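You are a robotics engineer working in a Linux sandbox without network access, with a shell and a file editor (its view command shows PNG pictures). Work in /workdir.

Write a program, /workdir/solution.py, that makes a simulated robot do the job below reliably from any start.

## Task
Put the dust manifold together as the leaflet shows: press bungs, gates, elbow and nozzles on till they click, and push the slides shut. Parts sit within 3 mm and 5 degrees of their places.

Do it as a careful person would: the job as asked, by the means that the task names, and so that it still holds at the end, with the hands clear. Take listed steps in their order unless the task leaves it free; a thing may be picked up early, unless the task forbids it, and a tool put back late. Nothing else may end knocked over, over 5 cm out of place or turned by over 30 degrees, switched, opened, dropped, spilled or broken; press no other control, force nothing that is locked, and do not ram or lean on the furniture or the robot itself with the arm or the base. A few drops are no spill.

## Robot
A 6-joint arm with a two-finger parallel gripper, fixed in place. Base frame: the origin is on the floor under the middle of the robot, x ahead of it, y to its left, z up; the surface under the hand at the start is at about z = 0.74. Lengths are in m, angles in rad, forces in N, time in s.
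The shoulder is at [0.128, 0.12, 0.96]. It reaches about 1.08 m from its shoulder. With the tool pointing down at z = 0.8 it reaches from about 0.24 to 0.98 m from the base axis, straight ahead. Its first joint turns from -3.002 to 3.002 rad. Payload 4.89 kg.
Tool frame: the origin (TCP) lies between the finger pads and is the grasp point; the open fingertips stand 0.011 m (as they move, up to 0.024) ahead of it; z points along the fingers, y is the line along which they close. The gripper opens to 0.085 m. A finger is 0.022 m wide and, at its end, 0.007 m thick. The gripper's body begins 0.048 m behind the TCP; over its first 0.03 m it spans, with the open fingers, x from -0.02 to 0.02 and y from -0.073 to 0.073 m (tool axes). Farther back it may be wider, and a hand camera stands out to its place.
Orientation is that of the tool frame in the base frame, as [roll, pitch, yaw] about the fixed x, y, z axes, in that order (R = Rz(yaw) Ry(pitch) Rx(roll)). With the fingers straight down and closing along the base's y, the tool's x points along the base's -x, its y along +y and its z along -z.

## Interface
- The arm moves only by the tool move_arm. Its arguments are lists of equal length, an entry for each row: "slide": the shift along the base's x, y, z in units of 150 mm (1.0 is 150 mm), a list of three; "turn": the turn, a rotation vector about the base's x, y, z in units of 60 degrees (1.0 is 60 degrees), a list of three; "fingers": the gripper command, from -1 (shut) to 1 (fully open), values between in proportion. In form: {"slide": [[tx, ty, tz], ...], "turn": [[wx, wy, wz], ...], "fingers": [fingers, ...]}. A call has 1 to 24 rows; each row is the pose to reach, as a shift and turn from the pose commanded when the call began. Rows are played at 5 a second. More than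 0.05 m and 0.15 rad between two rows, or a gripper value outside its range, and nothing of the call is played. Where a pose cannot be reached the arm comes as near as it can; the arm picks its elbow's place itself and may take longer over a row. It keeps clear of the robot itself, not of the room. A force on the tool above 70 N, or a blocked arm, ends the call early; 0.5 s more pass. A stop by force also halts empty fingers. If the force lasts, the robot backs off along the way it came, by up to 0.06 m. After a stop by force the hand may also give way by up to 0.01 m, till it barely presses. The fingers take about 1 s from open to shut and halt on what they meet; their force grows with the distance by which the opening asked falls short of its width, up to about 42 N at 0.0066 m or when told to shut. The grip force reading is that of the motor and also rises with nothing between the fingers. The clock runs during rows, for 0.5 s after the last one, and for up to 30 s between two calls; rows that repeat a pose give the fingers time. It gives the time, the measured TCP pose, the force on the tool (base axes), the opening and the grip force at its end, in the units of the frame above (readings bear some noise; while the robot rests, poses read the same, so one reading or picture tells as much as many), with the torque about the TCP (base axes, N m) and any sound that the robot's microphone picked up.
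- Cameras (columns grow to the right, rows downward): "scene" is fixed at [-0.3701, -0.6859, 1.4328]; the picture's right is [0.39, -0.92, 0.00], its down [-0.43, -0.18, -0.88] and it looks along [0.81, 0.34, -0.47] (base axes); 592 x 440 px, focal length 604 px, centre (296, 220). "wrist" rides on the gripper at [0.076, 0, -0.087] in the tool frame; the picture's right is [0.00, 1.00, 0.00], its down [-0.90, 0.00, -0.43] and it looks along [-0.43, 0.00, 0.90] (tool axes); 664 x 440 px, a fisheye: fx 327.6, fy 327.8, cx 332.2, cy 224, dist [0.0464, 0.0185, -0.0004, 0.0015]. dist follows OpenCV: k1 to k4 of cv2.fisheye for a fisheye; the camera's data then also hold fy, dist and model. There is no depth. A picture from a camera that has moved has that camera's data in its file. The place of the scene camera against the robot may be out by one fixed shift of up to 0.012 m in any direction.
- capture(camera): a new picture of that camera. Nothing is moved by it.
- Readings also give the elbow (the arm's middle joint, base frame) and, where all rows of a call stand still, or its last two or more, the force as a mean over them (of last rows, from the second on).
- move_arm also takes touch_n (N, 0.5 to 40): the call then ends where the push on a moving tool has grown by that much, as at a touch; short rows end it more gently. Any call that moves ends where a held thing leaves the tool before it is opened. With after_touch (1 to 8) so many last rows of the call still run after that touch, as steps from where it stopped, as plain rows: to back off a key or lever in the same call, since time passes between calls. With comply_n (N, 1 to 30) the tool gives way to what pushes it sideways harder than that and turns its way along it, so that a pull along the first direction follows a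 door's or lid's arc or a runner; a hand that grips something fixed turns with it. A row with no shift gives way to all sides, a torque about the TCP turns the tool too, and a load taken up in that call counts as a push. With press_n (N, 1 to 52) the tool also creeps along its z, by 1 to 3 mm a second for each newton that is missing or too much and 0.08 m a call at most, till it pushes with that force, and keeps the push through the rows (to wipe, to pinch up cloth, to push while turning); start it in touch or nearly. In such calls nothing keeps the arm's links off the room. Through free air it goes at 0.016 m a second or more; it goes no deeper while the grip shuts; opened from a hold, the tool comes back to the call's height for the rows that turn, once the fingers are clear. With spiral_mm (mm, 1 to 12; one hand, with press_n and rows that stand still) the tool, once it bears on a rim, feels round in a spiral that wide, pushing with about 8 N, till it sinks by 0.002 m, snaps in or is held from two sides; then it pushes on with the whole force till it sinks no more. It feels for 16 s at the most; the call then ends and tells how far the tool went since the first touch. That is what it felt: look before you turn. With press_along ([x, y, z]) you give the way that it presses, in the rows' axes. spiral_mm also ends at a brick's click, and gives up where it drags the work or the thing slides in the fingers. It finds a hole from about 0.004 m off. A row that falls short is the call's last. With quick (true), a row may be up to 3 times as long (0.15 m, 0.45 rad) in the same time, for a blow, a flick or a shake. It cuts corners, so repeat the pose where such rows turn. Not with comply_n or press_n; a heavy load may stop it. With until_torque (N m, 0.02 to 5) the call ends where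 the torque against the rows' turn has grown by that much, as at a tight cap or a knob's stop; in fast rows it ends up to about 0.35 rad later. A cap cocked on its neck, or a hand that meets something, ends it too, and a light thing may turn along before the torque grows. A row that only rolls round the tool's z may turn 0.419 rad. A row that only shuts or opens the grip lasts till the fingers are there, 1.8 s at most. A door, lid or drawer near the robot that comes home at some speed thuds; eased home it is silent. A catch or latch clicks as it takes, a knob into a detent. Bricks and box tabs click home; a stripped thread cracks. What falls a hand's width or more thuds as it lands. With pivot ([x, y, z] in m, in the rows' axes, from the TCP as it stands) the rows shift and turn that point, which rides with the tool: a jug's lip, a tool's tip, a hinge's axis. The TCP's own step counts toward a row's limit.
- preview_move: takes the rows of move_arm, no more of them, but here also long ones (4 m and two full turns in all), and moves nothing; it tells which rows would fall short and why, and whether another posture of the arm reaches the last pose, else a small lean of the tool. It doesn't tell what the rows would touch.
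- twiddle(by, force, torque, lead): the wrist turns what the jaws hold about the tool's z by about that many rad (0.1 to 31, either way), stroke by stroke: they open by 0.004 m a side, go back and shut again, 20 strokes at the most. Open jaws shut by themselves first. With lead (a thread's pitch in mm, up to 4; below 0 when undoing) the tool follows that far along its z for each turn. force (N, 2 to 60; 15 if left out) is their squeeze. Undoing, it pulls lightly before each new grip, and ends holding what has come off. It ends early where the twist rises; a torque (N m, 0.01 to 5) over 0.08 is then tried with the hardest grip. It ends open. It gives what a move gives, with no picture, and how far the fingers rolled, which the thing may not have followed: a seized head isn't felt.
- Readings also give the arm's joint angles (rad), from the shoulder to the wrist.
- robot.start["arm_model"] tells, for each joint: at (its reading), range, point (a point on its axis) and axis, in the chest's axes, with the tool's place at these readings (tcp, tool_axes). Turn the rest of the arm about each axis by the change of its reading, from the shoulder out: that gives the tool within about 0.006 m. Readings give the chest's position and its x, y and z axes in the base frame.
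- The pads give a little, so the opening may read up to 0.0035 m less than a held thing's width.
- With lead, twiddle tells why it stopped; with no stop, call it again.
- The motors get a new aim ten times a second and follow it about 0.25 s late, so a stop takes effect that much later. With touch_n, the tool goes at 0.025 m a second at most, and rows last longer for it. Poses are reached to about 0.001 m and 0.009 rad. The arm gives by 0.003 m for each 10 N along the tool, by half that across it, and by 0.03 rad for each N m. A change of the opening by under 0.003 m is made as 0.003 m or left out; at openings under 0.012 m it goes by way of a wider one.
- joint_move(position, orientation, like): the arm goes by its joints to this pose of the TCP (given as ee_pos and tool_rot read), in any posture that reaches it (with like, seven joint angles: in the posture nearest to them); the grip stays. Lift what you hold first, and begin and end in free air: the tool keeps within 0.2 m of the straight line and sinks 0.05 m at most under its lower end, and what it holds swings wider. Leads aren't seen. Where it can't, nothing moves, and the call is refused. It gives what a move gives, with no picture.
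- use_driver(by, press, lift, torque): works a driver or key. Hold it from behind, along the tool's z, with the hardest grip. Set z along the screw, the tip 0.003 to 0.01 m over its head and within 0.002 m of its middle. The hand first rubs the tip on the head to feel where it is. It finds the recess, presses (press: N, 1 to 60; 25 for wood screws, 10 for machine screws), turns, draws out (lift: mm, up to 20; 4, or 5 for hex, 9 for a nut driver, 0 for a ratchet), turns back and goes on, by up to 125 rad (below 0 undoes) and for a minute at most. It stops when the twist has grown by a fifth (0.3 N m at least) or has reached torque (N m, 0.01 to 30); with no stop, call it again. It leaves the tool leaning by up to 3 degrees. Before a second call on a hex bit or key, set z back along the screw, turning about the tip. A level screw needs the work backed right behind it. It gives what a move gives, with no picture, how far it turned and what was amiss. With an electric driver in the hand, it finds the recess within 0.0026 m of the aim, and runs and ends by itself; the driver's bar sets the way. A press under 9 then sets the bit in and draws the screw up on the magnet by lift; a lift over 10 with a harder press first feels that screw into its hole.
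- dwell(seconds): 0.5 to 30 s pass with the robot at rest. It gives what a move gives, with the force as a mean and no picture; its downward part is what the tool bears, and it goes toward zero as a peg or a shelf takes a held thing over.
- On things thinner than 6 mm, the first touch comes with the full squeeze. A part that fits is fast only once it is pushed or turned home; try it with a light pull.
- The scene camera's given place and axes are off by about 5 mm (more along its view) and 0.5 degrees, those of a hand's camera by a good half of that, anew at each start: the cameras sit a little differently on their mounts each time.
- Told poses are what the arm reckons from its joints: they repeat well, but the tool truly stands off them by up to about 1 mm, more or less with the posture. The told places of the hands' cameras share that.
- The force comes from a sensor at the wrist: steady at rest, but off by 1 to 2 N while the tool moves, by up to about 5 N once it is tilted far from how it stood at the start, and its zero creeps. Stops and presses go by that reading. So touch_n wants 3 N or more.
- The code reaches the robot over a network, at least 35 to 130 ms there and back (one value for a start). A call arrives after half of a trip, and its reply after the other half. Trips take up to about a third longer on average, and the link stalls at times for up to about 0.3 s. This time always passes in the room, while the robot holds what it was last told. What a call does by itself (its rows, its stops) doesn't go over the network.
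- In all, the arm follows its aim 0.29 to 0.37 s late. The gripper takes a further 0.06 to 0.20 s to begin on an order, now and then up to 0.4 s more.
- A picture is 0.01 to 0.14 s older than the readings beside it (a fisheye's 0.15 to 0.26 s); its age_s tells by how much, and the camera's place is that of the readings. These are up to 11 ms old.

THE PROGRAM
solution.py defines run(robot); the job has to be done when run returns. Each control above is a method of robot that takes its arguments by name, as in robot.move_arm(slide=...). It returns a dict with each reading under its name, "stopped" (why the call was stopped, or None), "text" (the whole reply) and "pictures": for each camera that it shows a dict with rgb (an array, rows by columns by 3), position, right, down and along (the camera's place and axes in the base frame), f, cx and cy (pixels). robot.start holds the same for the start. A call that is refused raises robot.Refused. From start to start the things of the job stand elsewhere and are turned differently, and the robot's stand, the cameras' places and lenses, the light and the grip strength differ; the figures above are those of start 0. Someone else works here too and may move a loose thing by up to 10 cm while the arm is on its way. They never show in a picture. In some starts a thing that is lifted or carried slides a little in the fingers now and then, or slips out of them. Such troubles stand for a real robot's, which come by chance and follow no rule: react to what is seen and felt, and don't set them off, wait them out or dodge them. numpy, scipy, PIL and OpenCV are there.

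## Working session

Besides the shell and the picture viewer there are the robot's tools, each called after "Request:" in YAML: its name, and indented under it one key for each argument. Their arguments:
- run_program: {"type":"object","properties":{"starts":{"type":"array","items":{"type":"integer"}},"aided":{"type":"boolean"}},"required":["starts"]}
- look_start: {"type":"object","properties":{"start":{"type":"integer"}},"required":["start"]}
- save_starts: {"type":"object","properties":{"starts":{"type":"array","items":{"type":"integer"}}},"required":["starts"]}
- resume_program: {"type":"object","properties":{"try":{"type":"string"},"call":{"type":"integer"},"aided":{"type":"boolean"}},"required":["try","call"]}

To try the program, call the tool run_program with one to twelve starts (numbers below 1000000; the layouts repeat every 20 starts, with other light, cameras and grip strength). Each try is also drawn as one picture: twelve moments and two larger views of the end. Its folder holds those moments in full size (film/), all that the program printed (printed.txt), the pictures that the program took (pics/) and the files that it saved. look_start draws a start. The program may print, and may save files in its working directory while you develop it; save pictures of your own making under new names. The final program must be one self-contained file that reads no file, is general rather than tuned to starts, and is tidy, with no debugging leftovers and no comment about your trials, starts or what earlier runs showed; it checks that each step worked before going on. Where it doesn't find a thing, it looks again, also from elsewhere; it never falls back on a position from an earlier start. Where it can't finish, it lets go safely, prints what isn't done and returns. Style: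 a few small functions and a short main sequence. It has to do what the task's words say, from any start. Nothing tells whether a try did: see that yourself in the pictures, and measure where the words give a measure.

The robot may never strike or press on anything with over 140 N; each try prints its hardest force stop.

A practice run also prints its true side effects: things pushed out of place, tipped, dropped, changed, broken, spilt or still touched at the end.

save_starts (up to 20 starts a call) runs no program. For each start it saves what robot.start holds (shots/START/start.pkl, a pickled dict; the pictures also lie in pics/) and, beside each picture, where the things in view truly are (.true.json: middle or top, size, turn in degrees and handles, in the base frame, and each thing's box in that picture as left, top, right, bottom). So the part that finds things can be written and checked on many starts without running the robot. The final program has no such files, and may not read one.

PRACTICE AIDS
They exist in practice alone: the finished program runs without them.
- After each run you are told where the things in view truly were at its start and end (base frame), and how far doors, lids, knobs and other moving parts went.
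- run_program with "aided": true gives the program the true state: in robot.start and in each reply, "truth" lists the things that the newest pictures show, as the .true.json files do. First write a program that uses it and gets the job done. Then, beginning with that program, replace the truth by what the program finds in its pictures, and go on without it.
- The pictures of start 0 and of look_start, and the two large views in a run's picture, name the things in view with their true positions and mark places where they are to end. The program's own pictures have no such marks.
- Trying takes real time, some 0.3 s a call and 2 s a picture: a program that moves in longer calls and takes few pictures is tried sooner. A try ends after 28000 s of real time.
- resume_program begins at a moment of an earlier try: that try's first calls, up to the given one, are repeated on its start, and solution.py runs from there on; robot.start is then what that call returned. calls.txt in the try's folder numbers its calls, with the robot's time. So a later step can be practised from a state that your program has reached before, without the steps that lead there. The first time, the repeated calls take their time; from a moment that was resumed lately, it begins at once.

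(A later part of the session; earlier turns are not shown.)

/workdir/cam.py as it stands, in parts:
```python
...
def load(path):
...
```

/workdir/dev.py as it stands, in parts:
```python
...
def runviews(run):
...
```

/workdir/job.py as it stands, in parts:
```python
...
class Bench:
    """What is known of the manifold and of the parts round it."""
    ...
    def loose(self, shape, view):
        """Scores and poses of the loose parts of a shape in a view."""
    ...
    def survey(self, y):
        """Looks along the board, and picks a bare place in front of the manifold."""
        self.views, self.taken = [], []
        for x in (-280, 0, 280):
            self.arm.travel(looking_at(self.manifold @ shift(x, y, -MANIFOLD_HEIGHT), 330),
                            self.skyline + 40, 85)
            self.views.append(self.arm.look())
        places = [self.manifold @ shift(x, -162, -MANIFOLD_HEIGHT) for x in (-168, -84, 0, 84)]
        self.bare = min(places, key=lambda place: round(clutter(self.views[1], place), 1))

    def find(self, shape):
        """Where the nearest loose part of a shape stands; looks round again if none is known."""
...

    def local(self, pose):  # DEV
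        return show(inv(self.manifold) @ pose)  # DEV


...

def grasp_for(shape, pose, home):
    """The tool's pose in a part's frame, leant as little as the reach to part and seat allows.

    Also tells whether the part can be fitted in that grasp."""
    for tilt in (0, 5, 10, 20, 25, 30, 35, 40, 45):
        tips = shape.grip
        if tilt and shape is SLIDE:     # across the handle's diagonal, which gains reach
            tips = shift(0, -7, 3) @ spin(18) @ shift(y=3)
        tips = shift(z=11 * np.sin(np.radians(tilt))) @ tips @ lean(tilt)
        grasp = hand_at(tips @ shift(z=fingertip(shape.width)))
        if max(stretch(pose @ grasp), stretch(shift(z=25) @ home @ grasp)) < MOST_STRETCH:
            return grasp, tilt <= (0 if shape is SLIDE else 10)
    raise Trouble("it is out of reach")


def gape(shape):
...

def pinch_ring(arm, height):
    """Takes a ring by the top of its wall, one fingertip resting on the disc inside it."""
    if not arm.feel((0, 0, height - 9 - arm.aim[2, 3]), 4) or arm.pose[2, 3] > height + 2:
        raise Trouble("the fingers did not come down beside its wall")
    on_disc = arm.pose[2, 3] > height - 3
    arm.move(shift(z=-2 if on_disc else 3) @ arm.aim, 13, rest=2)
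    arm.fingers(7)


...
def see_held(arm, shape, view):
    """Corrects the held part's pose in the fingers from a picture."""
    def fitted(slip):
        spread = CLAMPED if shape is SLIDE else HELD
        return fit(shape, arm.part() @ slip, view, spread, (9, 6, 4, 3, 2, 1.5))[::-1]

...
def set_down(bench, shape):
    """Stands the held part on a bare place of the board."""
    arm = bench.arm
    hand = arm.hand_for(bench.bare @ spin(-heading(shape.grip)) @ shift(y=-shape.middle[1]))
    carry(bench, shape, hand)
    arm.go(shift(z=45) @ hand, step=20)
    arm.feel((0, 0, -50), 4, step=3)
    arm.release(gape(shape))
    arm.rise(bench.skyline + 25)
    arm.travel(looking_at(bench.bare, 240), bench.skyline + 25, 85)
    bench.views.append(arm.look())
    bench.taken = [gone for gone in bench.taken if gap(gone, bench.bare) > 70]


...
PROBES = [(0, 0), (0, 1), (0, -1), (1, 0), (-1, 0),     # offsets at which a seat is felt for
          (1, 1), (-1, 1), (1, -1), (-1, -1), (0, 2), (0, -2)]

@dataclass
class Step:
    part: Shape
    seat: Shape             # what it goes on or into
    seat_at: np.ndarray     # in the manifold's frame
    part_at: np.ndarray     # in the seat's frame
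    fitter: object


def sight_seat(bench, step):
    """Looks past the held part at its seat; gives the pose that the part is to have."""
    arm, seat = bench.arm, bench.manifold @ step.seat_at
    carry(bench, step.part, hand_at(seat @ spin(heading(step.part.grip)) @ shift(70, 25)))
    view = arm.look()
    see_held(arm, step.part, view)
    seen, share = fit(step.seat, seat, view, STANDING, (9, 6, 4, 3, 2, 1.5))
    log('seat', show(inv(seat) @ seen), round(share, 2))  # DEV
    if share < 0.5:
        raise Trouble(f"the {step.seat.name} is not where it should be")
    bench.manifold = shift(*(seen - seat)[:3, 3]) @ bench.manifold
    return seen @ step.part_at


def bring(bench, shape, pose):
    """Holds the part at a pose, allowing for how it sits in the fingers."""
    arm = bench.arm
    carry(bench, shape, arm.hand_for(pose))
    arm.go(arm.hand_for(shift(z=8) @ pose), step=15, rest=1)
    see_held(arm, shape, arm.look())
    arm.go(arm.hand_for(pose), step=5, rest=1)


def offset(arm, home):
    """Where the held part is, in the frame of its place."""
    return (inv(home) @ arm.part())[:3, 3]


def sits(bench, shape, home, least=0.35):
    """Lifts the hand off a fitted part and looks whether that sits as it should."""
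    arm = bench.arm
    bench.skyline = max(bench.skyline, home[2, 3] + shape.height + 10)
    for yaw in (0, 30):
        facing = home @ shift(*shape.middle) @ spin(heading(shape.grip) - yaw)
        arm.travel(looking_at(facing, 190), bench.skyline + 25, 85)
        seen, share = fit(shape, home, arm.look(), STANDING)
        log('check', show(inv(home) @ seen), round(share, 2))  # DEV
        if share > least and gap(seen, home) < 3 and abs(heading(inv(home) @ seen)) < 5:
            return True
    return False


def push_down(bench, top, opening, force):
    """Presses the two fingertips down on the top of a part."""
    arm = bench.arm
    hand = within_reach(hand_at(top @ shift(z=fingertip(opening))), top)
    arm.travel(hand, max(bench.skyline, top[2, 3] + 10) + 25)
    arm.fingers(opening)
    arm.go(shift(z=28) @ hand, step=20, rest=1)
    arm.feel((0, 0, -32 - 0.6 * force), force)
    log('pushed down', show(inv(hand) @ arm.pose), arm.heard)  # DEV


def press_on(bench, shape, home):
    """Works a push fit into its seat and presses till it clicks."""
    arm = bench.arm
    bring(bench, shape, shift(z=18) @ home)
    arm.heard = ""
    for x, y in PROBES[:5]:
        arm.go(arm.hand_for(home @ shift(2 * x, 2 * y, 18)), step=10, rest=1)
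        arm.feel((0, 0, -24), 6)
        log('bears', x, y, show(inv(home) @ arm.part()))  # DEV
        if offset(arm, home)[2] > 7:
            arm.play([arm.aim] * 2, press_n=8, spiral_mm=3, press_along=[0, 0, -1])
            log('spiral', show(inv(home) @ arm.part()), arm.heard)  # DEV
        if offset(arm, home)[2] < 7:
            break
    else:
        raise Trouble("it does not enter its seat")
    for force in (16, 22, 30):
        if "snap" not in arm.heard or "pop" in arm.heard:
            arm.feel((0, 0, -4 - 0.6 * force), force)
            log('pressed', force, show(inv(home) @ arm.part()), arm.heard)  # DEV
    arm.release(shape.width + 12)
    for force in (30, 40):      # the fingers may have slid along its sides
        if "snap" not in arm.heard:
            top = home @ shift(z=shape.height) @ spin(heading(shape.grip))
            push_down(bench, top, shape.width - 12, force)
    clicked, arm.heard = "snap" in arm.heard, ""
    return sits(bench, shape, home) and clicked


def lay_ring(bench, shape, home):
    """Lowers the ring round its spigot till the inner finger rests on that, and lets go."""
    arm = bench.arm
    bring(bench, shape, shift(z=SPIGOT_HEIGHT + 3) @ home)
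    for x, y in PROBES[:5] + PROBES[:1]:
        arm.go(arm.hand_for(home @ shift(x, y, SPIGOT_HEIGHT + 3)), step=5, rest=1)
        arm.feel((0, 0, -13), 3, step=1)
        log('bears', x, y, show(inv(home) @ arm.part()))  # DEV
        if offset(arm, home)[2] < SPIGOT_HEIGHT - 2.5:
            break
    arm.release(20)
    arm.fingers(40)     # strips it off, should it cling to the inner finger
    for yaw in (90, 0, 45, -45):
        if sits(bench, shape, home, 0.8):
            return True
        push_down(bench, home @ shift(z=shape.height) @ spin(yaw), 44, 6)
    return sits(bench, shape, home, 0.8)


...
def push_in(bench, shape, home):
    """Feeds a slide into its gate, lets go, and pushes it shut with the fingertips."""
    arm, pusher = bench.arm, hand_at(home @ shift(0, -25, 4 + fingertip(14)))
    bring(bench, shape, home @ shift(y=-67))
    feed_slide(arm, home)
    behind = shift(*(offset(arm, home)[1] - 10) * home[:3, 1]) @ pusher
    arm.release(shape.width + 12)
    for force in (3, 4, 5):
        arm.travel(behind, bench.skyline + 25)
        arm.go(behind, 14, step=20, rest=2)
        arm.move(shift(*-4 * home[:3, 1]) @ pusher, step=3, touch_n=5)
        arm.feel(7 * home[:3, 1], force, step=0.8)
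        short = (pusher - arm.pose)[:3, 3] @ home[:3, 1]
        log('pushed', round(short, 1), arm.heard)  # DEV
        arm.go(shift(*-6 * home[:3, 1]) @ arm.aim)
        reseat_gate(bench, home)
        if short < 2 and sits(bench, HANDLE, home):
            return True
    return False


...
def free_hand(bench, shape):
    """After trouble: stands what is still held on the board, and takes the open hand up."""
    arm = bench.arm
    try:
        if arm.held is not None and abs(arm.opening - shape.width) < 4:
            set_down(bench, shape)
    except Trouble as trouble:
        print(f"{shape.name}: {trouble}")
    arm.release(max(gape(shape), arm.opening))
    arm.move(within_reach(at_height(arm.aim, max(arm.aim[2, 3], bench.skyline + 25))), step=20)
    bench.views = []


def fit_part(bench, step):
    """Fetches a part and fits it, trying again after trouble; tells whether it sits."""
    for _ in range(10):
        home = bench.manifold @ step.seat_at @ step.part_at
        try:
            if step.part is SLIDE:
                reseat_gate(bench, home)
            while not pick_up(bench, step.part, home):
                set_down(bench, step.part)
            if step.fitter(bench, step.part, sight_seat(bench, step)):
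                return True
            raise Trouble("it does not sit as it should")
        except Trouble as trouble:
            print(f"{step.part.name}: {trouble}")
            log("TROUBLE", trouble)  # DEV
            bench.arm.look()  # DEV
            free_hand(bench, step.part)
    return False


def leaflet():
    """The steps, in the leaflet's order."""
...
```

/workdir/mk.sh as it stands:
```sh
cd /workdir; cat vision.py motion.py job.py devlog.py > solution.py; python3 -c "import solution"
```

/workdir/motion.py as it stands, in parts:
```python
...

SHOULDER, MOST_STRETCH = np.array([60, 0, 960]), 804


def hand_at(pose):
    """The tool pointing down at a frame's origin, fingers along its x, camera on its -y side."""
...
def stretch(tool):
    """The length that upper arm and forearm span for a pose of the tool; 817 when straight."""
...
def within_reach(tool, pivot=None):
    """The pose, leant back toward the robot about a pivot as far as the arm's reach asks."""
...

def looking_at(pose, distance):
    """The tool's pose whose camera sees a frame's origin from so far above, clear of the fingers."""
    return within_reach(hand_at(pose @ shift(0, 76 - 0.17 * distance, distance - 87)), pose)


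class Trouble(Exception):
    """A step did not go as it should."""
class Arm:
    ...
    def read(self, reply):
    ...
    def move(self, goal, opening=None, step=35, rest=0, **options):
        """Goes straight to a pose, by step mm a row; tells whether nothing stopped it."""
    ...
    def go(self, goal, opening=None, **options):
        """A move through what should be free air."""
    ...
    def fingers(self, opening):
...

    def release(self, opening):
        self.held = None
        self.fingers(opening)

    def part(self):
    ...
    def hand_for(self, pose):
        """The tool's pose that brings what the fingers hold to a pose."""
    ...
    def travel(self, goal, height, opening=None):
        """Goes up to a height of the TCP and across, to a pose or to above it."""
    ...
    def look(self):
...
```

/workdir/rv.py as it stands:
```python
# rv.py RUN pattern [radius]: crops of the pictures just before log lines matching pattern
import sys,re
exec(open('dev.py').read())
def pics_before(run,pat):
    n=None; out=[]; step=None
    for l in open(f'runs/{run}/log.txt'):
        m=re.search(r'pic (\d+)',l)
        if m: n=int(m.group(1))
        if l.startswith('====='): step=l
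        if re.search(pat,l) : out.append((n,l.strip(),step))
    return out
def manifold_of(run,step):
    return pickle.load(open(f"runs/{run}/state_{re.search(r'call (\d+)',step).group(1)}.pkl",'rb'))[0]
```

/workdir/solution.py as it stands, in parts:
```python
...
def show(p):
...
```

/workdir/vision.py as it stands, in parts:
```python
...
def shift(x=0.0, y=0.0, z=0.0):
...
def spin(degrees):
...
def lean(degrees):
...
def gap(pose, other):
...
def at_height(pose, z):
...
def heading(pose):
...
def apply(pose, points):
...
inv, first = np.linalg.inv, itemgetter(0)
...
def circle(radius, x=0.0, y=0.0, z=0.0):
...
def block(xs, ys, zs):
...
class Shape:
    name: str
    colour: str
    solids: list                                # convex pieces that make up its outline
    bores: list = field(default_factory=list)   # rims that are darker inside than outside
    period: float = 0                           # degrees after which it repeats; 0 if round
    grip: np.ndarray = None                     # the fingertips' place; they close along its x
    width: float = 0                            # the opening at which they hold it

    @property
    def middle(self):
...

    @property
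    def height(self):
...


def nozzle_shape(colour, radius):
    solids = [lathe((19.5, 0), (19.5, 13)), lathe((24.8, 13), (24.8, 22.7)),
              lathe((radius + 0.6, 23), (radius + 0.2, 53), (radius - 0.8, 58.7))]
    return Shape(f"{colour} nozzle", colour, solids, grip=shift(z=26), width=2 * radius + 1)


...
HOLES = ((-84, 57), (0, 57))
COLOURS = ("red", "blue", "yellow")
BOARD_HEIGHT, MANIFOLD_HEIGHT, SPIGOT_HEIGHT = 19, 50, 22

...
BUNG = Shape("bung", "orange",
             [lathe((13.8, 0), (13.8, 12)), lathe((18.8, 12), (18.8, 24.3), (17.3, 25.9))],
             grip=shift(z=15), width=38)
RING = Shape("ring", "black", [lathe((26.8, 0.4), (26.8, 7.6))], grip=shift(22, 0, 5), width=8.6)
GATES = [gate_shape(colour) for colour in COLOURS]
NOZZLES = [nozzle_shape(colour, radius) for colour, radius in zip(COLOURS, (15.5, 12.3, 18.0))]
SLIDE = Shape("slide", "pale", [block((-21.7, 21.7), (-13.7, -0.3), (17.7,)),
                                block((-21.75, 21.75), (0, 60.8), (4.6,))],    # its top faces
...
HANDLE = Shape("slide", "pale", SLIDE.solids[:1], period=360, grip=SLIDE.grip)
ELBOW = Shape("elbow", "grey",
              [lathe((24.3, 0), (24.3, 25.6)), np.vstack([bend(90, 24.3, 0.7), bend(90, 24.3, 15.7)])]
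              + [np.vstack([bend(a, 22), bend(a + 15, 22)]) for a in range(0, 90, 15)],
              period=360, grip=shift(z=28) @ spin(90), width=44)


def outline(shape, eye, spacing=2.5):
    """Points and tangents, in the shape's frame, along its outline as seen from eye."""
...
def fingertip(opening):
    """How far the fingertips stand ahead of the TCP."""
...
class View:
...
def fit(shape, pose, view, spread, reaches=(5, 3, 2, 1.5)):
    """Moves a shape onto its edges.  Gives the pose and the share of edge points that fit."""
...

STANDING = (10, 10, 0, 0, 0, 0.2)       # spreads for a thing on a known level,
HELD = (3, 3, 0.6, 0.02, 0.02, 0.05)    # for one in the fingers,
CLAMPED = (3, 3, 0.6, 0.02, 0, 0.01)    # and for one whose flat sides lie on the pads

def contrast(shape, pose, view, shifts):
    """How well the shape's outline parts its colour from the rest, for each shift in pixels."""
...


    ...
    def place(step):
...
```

View /workdir/v/a.png

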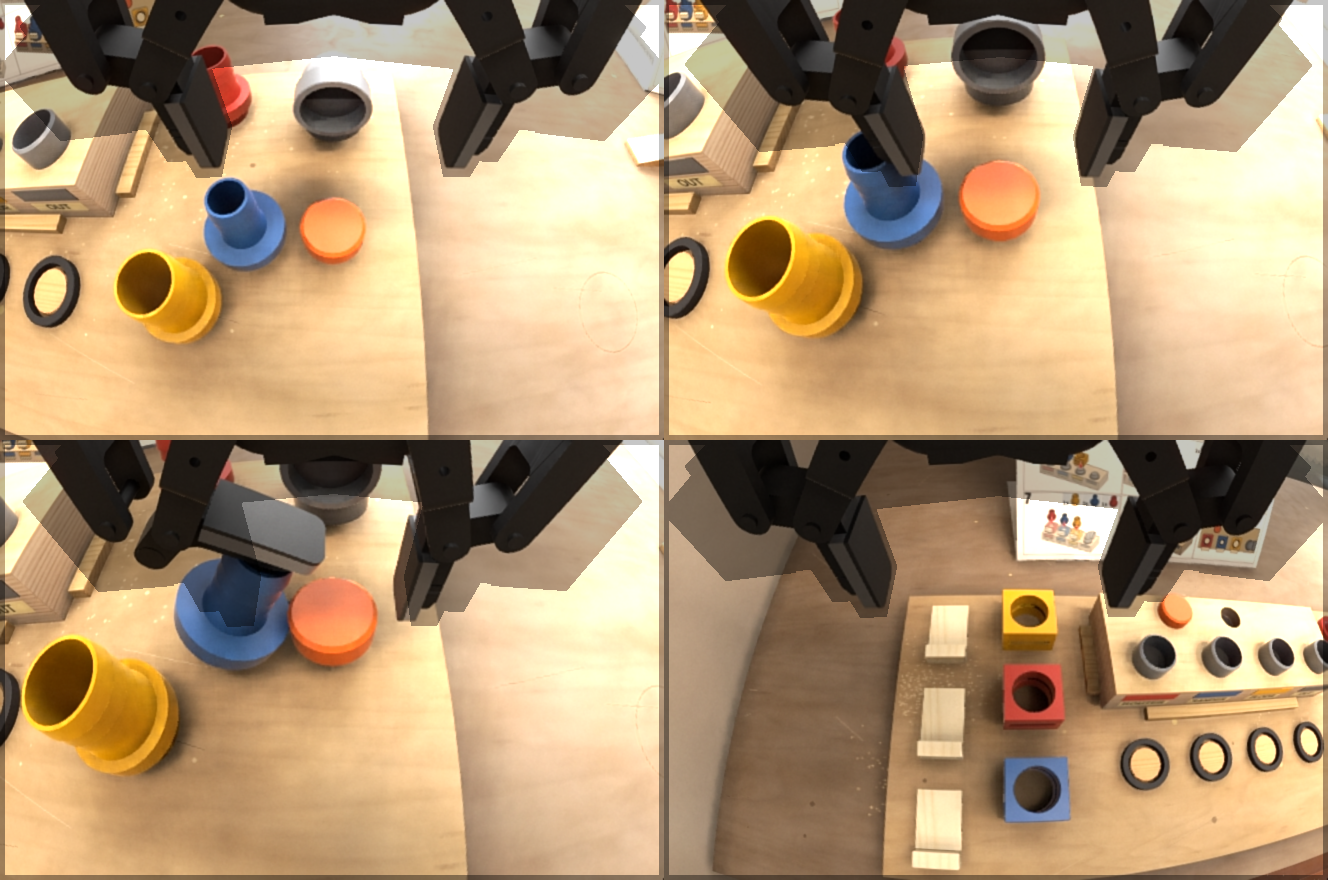

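```bash
cd /workdir; cp solution.py good_025.py; python3 - <<'E'
s=open('vision.py').read()
s=s.replace('''    width: float = 0                            # the opening at which they hold it
''','''    width: float = 0                            # the opening at which they hold it
    face: "Shape" = None                        # what shows of it once fitted, if not all
''')
s=s.replace('''def nozzle_shape(colour, radius):''','''def nozzle_shape(colour, radius, bore):''')
s=s.replace('''    return Shape(f"{colour} nozzle", colour, solids, grip=shift(z=26), width=2 * radius + 1)''',
'''    return Shape(f"{colour} nozzle", colour, solids, grip=shift(z=26), width=2 * radius + 1,
                 face=Shape("mouth", colour, [], [circle(bore, z=58.7)]))''')
s=s.replace('''NOZZLES = [nozzle_shape(colour, radius) for colour, radius in zip(COLOURS, (15.5, 12.3, 18.0))]
''','''NOZZLES = [nozzle_shape("red", 15.5, 13.4), nozzle_shape("blue", 12.3, 9.8),
           nozzle_shape("yellow", 18.0, 15.4)]
''')
old=s[s.index('SLIDE = Shape('):s.index('ELBOW = Shape(')]
s=s.replace(old,'''HANDLE = Shape("handle", "pale", [block((-21.7, 21.7), (-13.7, -0.3), [17.7])], period=360)
SLIDE = Shape("slide", "pale", HANDLE.solids + [block((-21.75, 21.75), (0, 60.8), [4.6])],
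              period=360, grip=shift(0, -13, 3), width=44, face=HANDLE)
''')
s=s.replace('''grip=shift(z=28) @ spin(90), width=44)
''','''grip=shift(z=28) @ spin(90), width=44)
PARTS = [BUNG, RING, SLIDE, ELBOW, *GATES, *NOZZLES]
''')
old=s[s.index('STANDING = ('):s.index('def contrast')]
s=s.replace(old,'''STANDING = (10, 10, 0, 0, 0, 0.2)       # the spreads for a thing on a known level


''')
s=s.replace('''COLOURS = ("red", "blue", "yellow")\n''','').replace('for colour in COLOURS]','for colour in ("red", "blue", "yellow")]')
open('vision.py','w').write(s)

s=open('motion.py').read()
s=s.replace('''    def release(self, opening):
        self.held = None
        self.fingers(opening)
''','''    def release(self):
        self.held = None
        self.fingers(self.opening + SLACK)
''')
s=s.replace('''SHOULDER, MOST_STRETCH = np.array([60, 0, 960]), 804
''','''SHOULDER, MOST_STRETCH = np.array([60, 0, 960]), 804
SLACK = 12      # by how much the fingers open wider than a part
''')
s=s.replace('''def looking_at(pose, distance):''','''def room(tool, opening, points):
    """The least gap between some points and the gripper, come down along its fingers to a pose."""
    across, along, ahead = apply(inv(tool), points).T
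    up = fingertip(opening) - ahead
    linkage = opening / 2 + np.interp(up, (0, 30, 38, 70), (8, 18, 31, 42))
    flank = np.where((up > 85) & (across > 0), 90, np.interp(up, (30, 38), (12, 20)))
    return np.max([np.abs(along) - linkage, np.abs(across) - flank, -up], 0).min()


def looking_at(pose, distance):''')
open('motion.py','w').write(s)

s=open('job.py').read()
s=s.replace("for x in (-168, -84, 0, 84)]","for x in (0, -84, 84, -168)]")
s=s.replace('''    def local(self, pose):  # DEV''','''    def obstacles(self, view, spared):
        """Points on the tops of the manifold and of the loose parts, but for the one at a place."""
        row = at_height(self.manifold, self.skyline - 10)
        tops = [apply(self.manifold, block(range(-168, 169, 8), range(-34, 87, 8), [0])),
                apply(row, block(range(-154, 167, 8), range(-44, 29, 8), [0]))]
        for shape in PARTS:
            rim = outline(shape, shape.middle + (0, 0, 1000))[0] * (1, 1, 0) + (0, 0, shape.height)
            tops += [apply(pose, rim) for _, pose in self.loose(shape, view)
                     if gap(pose @ shift(*shape.middle), spared) > 35]
        return np.vstack(tops)

    def local(self, pose):  # DEV''')
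old=s[s.index('def grasp_for'):s.index('def pinch_ring')]
new='''@dataclass
class Grasp:
    part: np.ndarray    # the part's pose; a round one counts as turned with the hand
    tool: np.ndarray    # in the part's frame
    opening: float
    ready: bool         # whether the part can be fitted in it


def grasp_at(shape, pose, yaw, tilt):
    part, tips = (pose, spin(yaw) @ shape.grip) if shape.period else (pose @ spin(yaw), shape.grip)
    if tilt and shape is SLIDE:     # across the handle's diagonal, which gains reach
        tips = shift(0, -7, 3) @ spin(18) @ shift(y=3)
    tips = shift(z=11 * np.sin(np.radians(tilt))) @ tips @ lean(tilt)
    ready = not (yaw and shape.period) and tilt <= (0 if shape is SLIDE else 10)
    return Grasp(part, hand_at(tips @ shift(z=fingertip(shape.width))),
                 shape.width + (SLACK if ready else 20), ready)


def grasps(shape, pose, home):
    """Ways to take a part, the plainest first; each leans as little as the arm's reach allows."""
    def reaches(grasp):
        places = [grasp.part] + [shift(z=25) @ home] * grasp.ready
        return all(stretch(place @ grasp.tool) < MOST_STRETCH for place in places)

    ways = []
    for yaw in {0: (0, 30, -30, 60, -60, 90, -90), 90: (0, 90, -90), 360: (0,)}[shape.period]:
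        leant = [grasp_at(shape, pose, yaw, tilt) for tilt in (0, 5, 10, 20, 25, 30, 35, 40, 45)]
        ways += list(filter(reaches, leant))[:1]
    if not ways:
        raise Trouble("it is out of reach")
    return ways


def hover_over(bench, shape, home):
    """Brings the open hand over a loose part; gives its pose and the view from there."""
    arm, pose = bench.arm, bench.find(shape)
    for _ in range(6):
        grasp = grasps(shape, pose, home)[0]
        arm.travel(grasp.part @ grasp.tool, bench.skyline + 25, 85)
        view = arm.look()
        near = [seen for _, seen in bench.loose(shape, view) if gap(seen, pose) < 70]
        log('hover', shape.name, [bench.local(p) for p in near])  # DEV
        if not near:
            bench.views = []
            pose = bench.find(shape)
            continue
        before, pose = pose, min(near, key=lambda seen: gap(seen, pose))
        if gap(before, pose) < 8:
            return pose, view
    raise Trouble("it is not where it was seen")


def approach(bench, shape, home):
    """Picks a grasp that clears the part's neighbours, and looks at the part from close above."""
    arm, (pose, view) = bench.arm, hover_over(bench, shape, home)
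    others = bench.obstacles(view, pose @ shift(*shape.middle))
    grasp = max(grasps(shape, pose, home),
                key=lambda way: min(room(way.part @ way.tool, way.opening, others), 4))
    hand, wide = grasp.part @ grasp.tool, max(grasp.opening, 64)
    over = max(shape.height - shape.grip[2, 3] + 12, 25 if grasp.ready else 35)
    while room(shift(z=over) @ hand, wide, others) < 4:
        over += 5
    log('grasp', round(heading(inv(pose @ hand_at(shape.grip)) @ hand)), 'room', round(room(hand, grasp.opening, others)), 'over', round(over), '' if grasp.ready else 'FETCH')  # DEV
    arm.travel(hand, bench.skyline + 25)
    arm.go(within_reach(shift(z=over) @ hand), wide, step=20, rest=1)
    grasp.part, share = fit(shape, grasp.part, arm.look(), STANDING)
    log('near', bench.local(grasp.part), round(share, 2))  # DEV
    if share < 0.5:
        raise Trouble("it has moved")
    arm.go(within_reach(shift(z=over) @ grasp.part @ grasp.tool), grasp.opening, rest=3)
    return grasp


def pick_up(bench, shape, home):
    """Grips a loose part; tells whether it can be fitted in that grasp."""
    arm, grasp = bench.arm, approach(bench, shape, home)
    hand = grasp.part @ grasp.tool
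    if not arm.move(shift(z=8 * (shape is RING)) @ hand, step=4, touch_n=4):
        raise Trouble("the fingers met something on the way down")
    if shape is RING:
        pinch_ring(arm, hand[2, 3])
    else:
        arm.fingers(0)
    if not -3 < arm.opening - shape.width < 4:
        raise Trouble("the fingers missed it")
    bench.taken.append(grasp.part @ shift(*shape.middle))
    arm.held = inv(arm.pose) @ grasp.part
    arm.held[1, 3] = inv(grasp.tool)[1, 3]      # the fingers centre what they close on
    return grasp.ready


'''
s=s.replace(old,new)
s=s.replace('''    def fitted(slip):
        spread = CLAMPED if shape is SLIDE else HELD
''','''    swing = 0.02 * np.abs(shape.grip[:2, 0]).round()    # about the line between the pads
    spread = (3, 3, 0.6, *swing, 0.015)

    def fitted(slip):
''')
s=s.replace("arm.release(gape(shape))","arm.release()").replace("arm.release(shape.width + 12)","arm.release()").replace("arm.release(20)","arm.release()").replace("arm.release(max(gape(shape), arm.opening))","arm.release()")
old=s[s.index('def sits('):s.index('def push_down')]
s=s.replace(old,'''def sits(bench, shape, home, least):
    """Lifts the hand off a fitted part and looks whether that sits as it should."""
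    arm, face = bench.arm, shape.face or shape
    bench.skyline = max(bench.skyline, home[2, 3] + shape.height + 10)
    for yaw in (0, 30):
        facing = home @ shift(*face.middle[:2], shape.middle[2]) @ spin(heading(shape.grip) - yaw)
        arm.travel(looking_at(facing, 190), bench.skyline + 25, 85)
        seen, share = fit(face, home, arm.look(), STANDING, WIDE_SEARCH)
        log('check', show(inv(home) @ seen), round(share, 2))  # DEV
        if share > least and gap(seen, home) < 3 and abs(heading(inv(home) @ seen)) < 5:
            return True
    return False


''')
s=s.replace("(9, 6, 4, 3, 2, 1.5)","WIDE_SEARCH")
s=s.replace('''    for x, y in PROBES[:5]:
        arm.go(arm.hand_for(home @ shift(2 * x, 2 * y, 18)), step=10, rest=1)''','''    for x, y in PROBES:
        arm.go(arm.hand_for(home @ shift(1.2 * x, 1.2 * y, 18)), step=10, rest=1)''')
s=s.replace('''        if offset(arm, home)[2] > 7:
''','''        if offset(arm, home)[2] > 7 and shape not in NOZZLES:   # a spiral would lever a gate off
''')
s=s.replace("return sits(bench, shape, home) and clicked","return sits(bench, shape, home, 0.6) and clicked")
s=s.replace("sits(bench, HANDLE, home)","sits(bench, shape, home, 0.35)")
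s=s.replace("        if offset(arm, home)[2] < SPIGOT_HEIGHT - 2.5:","        if arm.pose[2, 3] - fingertip(arm.opening) < home[2, 3] + SPIGOT_HEIGHT + 1.5:")
s=s.replace('''    for yaw in (90, 0, 45, -45):''','''    for yaw in (90, 0, 45, -45, 90, 0):''').replace("spin(yaw), 44, 6)","spin(yaw), 44, 10)")
s=s.replace('''            while not pick_up(bench, step.part, home):
                set_down(bench, step.part)
            if step.fitter(bench, step.part, sight_seat(bench, step)):
                return True
            raise Trouble("it does not sit as it should")''','''            if not pick_up(bench, step.part, home):
                set_down(bench, step.part)
            elif step.fitter(bench, step.part, sight_seat(bench, step)):
                return True
            else:
                raise Trouble("it does not sit as it should")''')
open('job.py','w').write(s)
s=open('vision.py').read()
s=s.replace('''STANDING = (10, 10, 0, 0, 0, 0.2)       # the spreads for a thing on a known level
''','''STANDING = (10, 10, 0, 0, 0, 0.2)       # the spreads for a thing on a known level
WIDE_SEARCH = (9, 6, 4, 3, 2, 1.5)      # the reaches for one whose place is less sure
''')
open('vision.py','w').write(s)
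E
sed -i 's/^exec(open(.dev.py.).read())/&\nCOLOURS=("red","blue","yellow")/' rv.py; grep -n 'gape\|HELD\|CLAMPED' job.py motion.py vision.py; sh mk.sh
cat > t10.py <<'E'
# offline: grasp choice at every logged hover
exec(open('rv.py').read()); exec(open('job.py').read())
log=lambda *a:None
for run in sys.argv[1:]:
    g=runviews(run); out=[]
    steps=leaflet(); names=[]
    for n,l,st in pics_before(run,r"^hover.*\['"):
        if st not in names: names.append(st)
        step=steps[len(names)-1]; m,mount,wood,sky=pickle.load(open(f"runs/{run}/state_{re.search(r'call (\d+)',st).group(1)}.pkl",'rb'))
        b=Bench(None,m); b.skyline=sky; v=g(n); sh=step.part
        x,y=[float(a) for a in re.findall(r'-?\d+\.\d',l)[:2]]
        pose=min((p for _,p in b.loose(sh,v)),key=lambda p:gap(p,m@shift(x,y,-50)))
        t=time.time(); o=b.obstacles(v,pose@shift(*sh.middle)); t=time.time()-t
        ws=grasps(sh,pose,m@step.seat_at@step.part_at); r=[room(w.part@w.tool,w.opening,o) for w in ws]
        k=int(np.argmax(np.minimum(r,4))); out.append(f"{sh.name[:2]}:{r[0]:.0f}"+(f"->#{k}:{r[k]:.0f}" if k else ''))
    print(run,' '.join(out),'%.1fs'%t)
E
python3 t10.py 025_start40 025_start44 025_start43 025_start32
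```

```text
025_start40 bu:8 bu:-19->#5:7 bu:-19->#3:6 ri:26 ri:32 ri:32 ri:32 re:21 bl:26 ye:15 el:20 sl:92 sl:93 sl:105 re:15 bl:9 ye:33 3.1s
025_start44 bu:15 bu:9 ri:26 ri:34 ri:33 ri:31 re:21 bl:26 ye:10 ye:98 el:20 sl:92 sl:73 sl:108 sl:135 sl:65 sl:135 re:15 bl:18 ye:34 3.2s
025_start43 bu:8 bu:9 ri:26 ri:32 ri:33 ri:33 re:22 bl:26 bl:29 ye:15 el:20 sl:92 sl:92 sl:108 sl:105 sl:103 re:15 bl:19 ye:32 2.8s
025_start32 bu:9 bu:9 ri:26 ri:32 ri:32 ri:31 re:23 bl:25 ye:17 el:20 sl:92 sl:98 sl:106 sl:92 sl:104 re:16 bl:18 ye:33 2.9s
```

```bash
cd /workdir && sh mk.sh && wc -l vision.py motion.py job.py devlog.py solution.py && cat motion.py
```

```text
  448 vision.py
  195 motion.py
  435 job.py
   28 devlog.py
 1106 solution.py
 2212 total


# ------------------------------------------------------------------ the arm

SHOULDER, MOST_STRETCH = np.array([60, 0, 960]), 804
SLACK = 12      # by how much the fingers open wider than a part


def hand_at(pose):
    """The tool pointing down at a frame's origin, fingers along its x, camera on its -y side."""
    return pose @ np.array([[0, -1, 0, 0], [-1, 0, 0, 0], [0, 0, -1, 0], [0, 0, 0, 1.0]])


def stretch(tool):
    """The length that upper arm and forearm span for a pose of the tool; 817 when straight."""
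    wrist = tool[:3, 3] - 242 * tool[:3, 2] - SHOULDER
    bearing = np.arctan2(wrist[1], wrist[0]) - np.arcsin(134 / np.linalg.norm(wrist[:2]))
    side = np.array([-np.sin(bearing), np.cos(bearing), 0])
    return np.linalg.norm(wrist - 134 * side - 100 * unit(np.cross(tool[:3, 2], side)))


def within_reach(tool, pivot=None):
    """The pose, leant back toward the robot about a pivot as far as the arm's reach asks."""
    pivot = (tool if pivot is None else pivot)[:3, 3]
    axis = unit(np.cross(pivot - SHOULDER, [0, 0, 1]))
    for angle in np.arange(0, 0.8, 0.01):
        pose = shift(*pivot) @ twist(np.r_[0, 0, 0, angle * axis]) @ shift(*-pivot) @ tool
        if stretch(pose) < MOST_STRETCH:
            break
    return pose


def room(tool, opening, points):
    """The least gap between some points and the gripper, come down along its fingers to a pose."""
    across, along, ahead = apply(inv(tool), points).T
    up = fingertip(opening) - ahead
    linkage = opening / 2 + np.interp(up, (0, 30, 38, 70), (8, 18, 31, 42))
    flank = np.where((up > 85) & (across > 0), 90, np.interp(up, (30, 38), (12, 20)))
    return np.max([np.abs(along) - linkage, np.abs(across) - flank, -up], 0).min()


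def looking_at(pose, distance):
    """The tool's pose whose camera sees a frame's origin from so far above, clear of the fingers."""
    return within_reach(hand_at(pose @ shift(0, 76 - 0.17 * distance, distance - 87)), pose)


class Trouble(Exception):
    """A step did not go as it should."""


class Arm:
    """Moves to absolute poses, keeping track of the pose last commanded."""

    def __init__(self, robot):
        self.robot, self.heard = robot, ""
        self.read(robot.start)
        self.aim, self.asked = self.pose, self.opening
        self.mount, self.wood = np.eye(4), None
        self.held = None    # the pose, in the tool's frame, of what the fingers hold

    def read(self, reply):
        self.pose = shift(*np.multiply(reply["ee_pos"], 1000))
        self.pose[:3, :3] = Rotation.from_euler("xyz", reply["tool_rot"]).as_matrix()
        self.opening = reply["grip_width"] * 1000
        self.force = np.array(reply.get("mean force", reply["force"]))
        self.heard += str(reply.get("heard", ""))
        self.stopped = reply["stopped"]

    def play(self, poses, **options):
        """One call of move_arm; tells whether it ran to its end."""
        start = self.aim
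        turns = [Rotation.from_matrix(pose[:3, :3] @ start[:3, :3].T).as_rotvec() for pose in poses]
        reply = self.robot.move_arm(
            slide=[((pose - start)[:3, 3] / 150).tolist() for pose in poses],
            turn=[(turn / np.radians(60)).tolist() for turn in turns],
            fingers=[float(np.clip(self.asked / 42.5 - 1, -1, 1))] * len(poses), **options)
        self.read(reply)
        self.aim = poses[-1]
        free = np.linalg.norm(self.force) < 3
        if "row's line" in reply["text"]:   # after a touch, the aim stays on the line of the move
            way = unit((poses[-1] - start)[:3, 3])
            self.aim = shift(*way * (way @ (self.pose - poses[-1])[:3, 3])) @ poses[-1]
        elif self.stopped or "spiral_mm" in options or free and gap(self.pose, self.aim) > 4:
            self.aim = self.pose
        elif free and gap(start, self.aim) > 8:     # keeps the reckoned aim from drifting
            self.aim = self.aim @ twist(0.2 * untwist(inv(self.aim) @ self.pose))
        if "left the tool" in str(self.stopped):
            self.held = None
        trace(self, poses, options, reply)  # DEV
        return not self.stopped

    def move(self, goal, opening=None, step=35, rest=0, **options):
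        """Goes straight to a pose, by step mm a row; tells whether nothing stopped it."""
        self.asked = self.asked if opening is None else opening
        start = self.aim
        way = (goal - start)[:3, 3]
        turn = Rotation.from_matrix(goal[:3, :3] @ start[:3, :3].T).as_rotvec()
        count = int(max(np.linalg.norm(way) / step, np.linalg.norm(turn) / 0.13)) + 1
        poses = []
        for share in np.arange(1, count + 1) / count:
            pose = twist(np.r_[0, 0, 0, turn * share]) @ start
            pose[:3, 3] = start[:3, 3] + way * share
            poses.append(pose)
        poses += [goal] * rest
        return all(self.play(poses[i:i + 24], **options) for i in range(0, len(poses), 24))

    def go(self, goal, opening=None, **options):
        """A move through what should be free air."""
        if not self.move(goal, opening, **options):
            raise Trouble(f"the arm {self.stopped}")

    def feel(self, way, force, step=2):
        """Shifts the tool till it pushes with a force; tells whether it met anything."""
        return not self.move(shift(*way) @ self.aim, step=step, touch_n=force)

    def fingers(self, opening):
        self.move(self.aim, opening, rest=2)

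    def release(self):
        self.held = None
        self.fingers(self.opening + SLACK)

    def part(self):
        """The pose of what the fingers hold."""
        if self.held is None:
            raise Trouble("it slipped out of the fingers")
        return self.pose @ self.held

    def hand_for(self, pose):
        """The tool's pose that brings what the fingers hold to a pose."""
        return pose @ inv(self.part()) @ self.pose

    def rise(self, height):
        if self.aim[2, 3] < height - 1:
            self.go(within_reach(at_height(self.aim, height)), step=20)

    def travel(self, goal, height, opening=None):
        """Goes up to a height of the TCP and across, to a pose or to above it."""
        self.rise(height)
        self.go(within_reach(at_height(goal, max(height, goal[2, 3]))), opening, rest=1)

    def look(self):
        picture = self.robot.capture(camera="wrist")["pictures"]["wrist"]
        keep(self, picture)  # DEV
        return View(picture, self.pose, self.opening, self.mount, self.wood)


# ------------------------------------------------------------------ finding the manifold

def scan_poses(hint):
    """High poses, tilted outward, from which to search the table; those facing the hint first."""
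    toward = np.degrees(np.arctan2(hint[1, 3], hint[0, 3]))
    bearings = sorted(range(-75, 50, 25), key=lambda bearing: abs(bearing - toward))
    return [hand_at(spin(bearing) @ shift(reach, 0, TABLE + 360) @ spin(-90) @ lean(tilt))
            for reach, tilt in ((560, 20), (450, 0)) for bearing in bearings]


def find_manifold(arm):
    """The manifold's rough pose, confirmed from straight above it."""
    top = TABLE + BOARD_HEIGHT + MANIFOLD_HEIGHT
    pictures = arm.robot.start["pictures"]
    guess = max(guess_manifold(View(pictures["scene"]), top),
                guess_manifold(View(pictures["wrist"], arm.pose, arm.opening), top), key=first)
    for pose in [None] + scan_poses(guess[1]):
        if pose is not None:
            arm.travel(pose, pose[2, 3], 85)
            guess = guess_manifold(arm.look(), top)
        if guess[0] > (0.8 if pose is None else 0.6):
            arm.travel(looking_at(guess[1], 340), arm.aim[2, 3], 85)
            view = arm.look()
            manifold, share = fit(MANIFOLD, guess_manifold(view, top)[1], view,
                                  (10, 10, 10, 0, 0, 0.1), (9, 6, 4, 3, 2))
            if share > 0.7:
                return manifold
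    raise Trouble("the manifold is nowhere to be seen")


def measure_manifold(arm, manifold):
    """Feels the manifold's height, and calibrates the wrist camera on its spigots and holes."""
    views = []
    for yaw in (80, -80, 0):
        arm.go(looking_at(manifold @ shift(0, 20) @ spin(yaw), 230), 85, rest=2)
        views.append(arm.look())
    bare = hand_at(manifold @ shift(84, 55, fingertip(20)))
    arm.go(shift(z=50) @ bare, 20)
    arm.go(shift(z=16) @ bare)
    if arm.feel((0, 0, -30), 4):
        manifold = at_height(manifold, arm.pose[2, 3] - fingertip(arm.opening))
    arm.go(shift(z=50) @ bare)
    arm.mount, manifold, share = calibrate(views, manifold)
    if share < 0.7:
        raise Trouble("the pictures of the manifold do not agree")
    wood = apply(manifold, [(x, y, 0) for x in range(-150, 151, 10) for y in (30, 78)])
    arm.wood = np.median(sample(views[-1].chroma, views[-1].project(wood)), 0)
    return manifold
```

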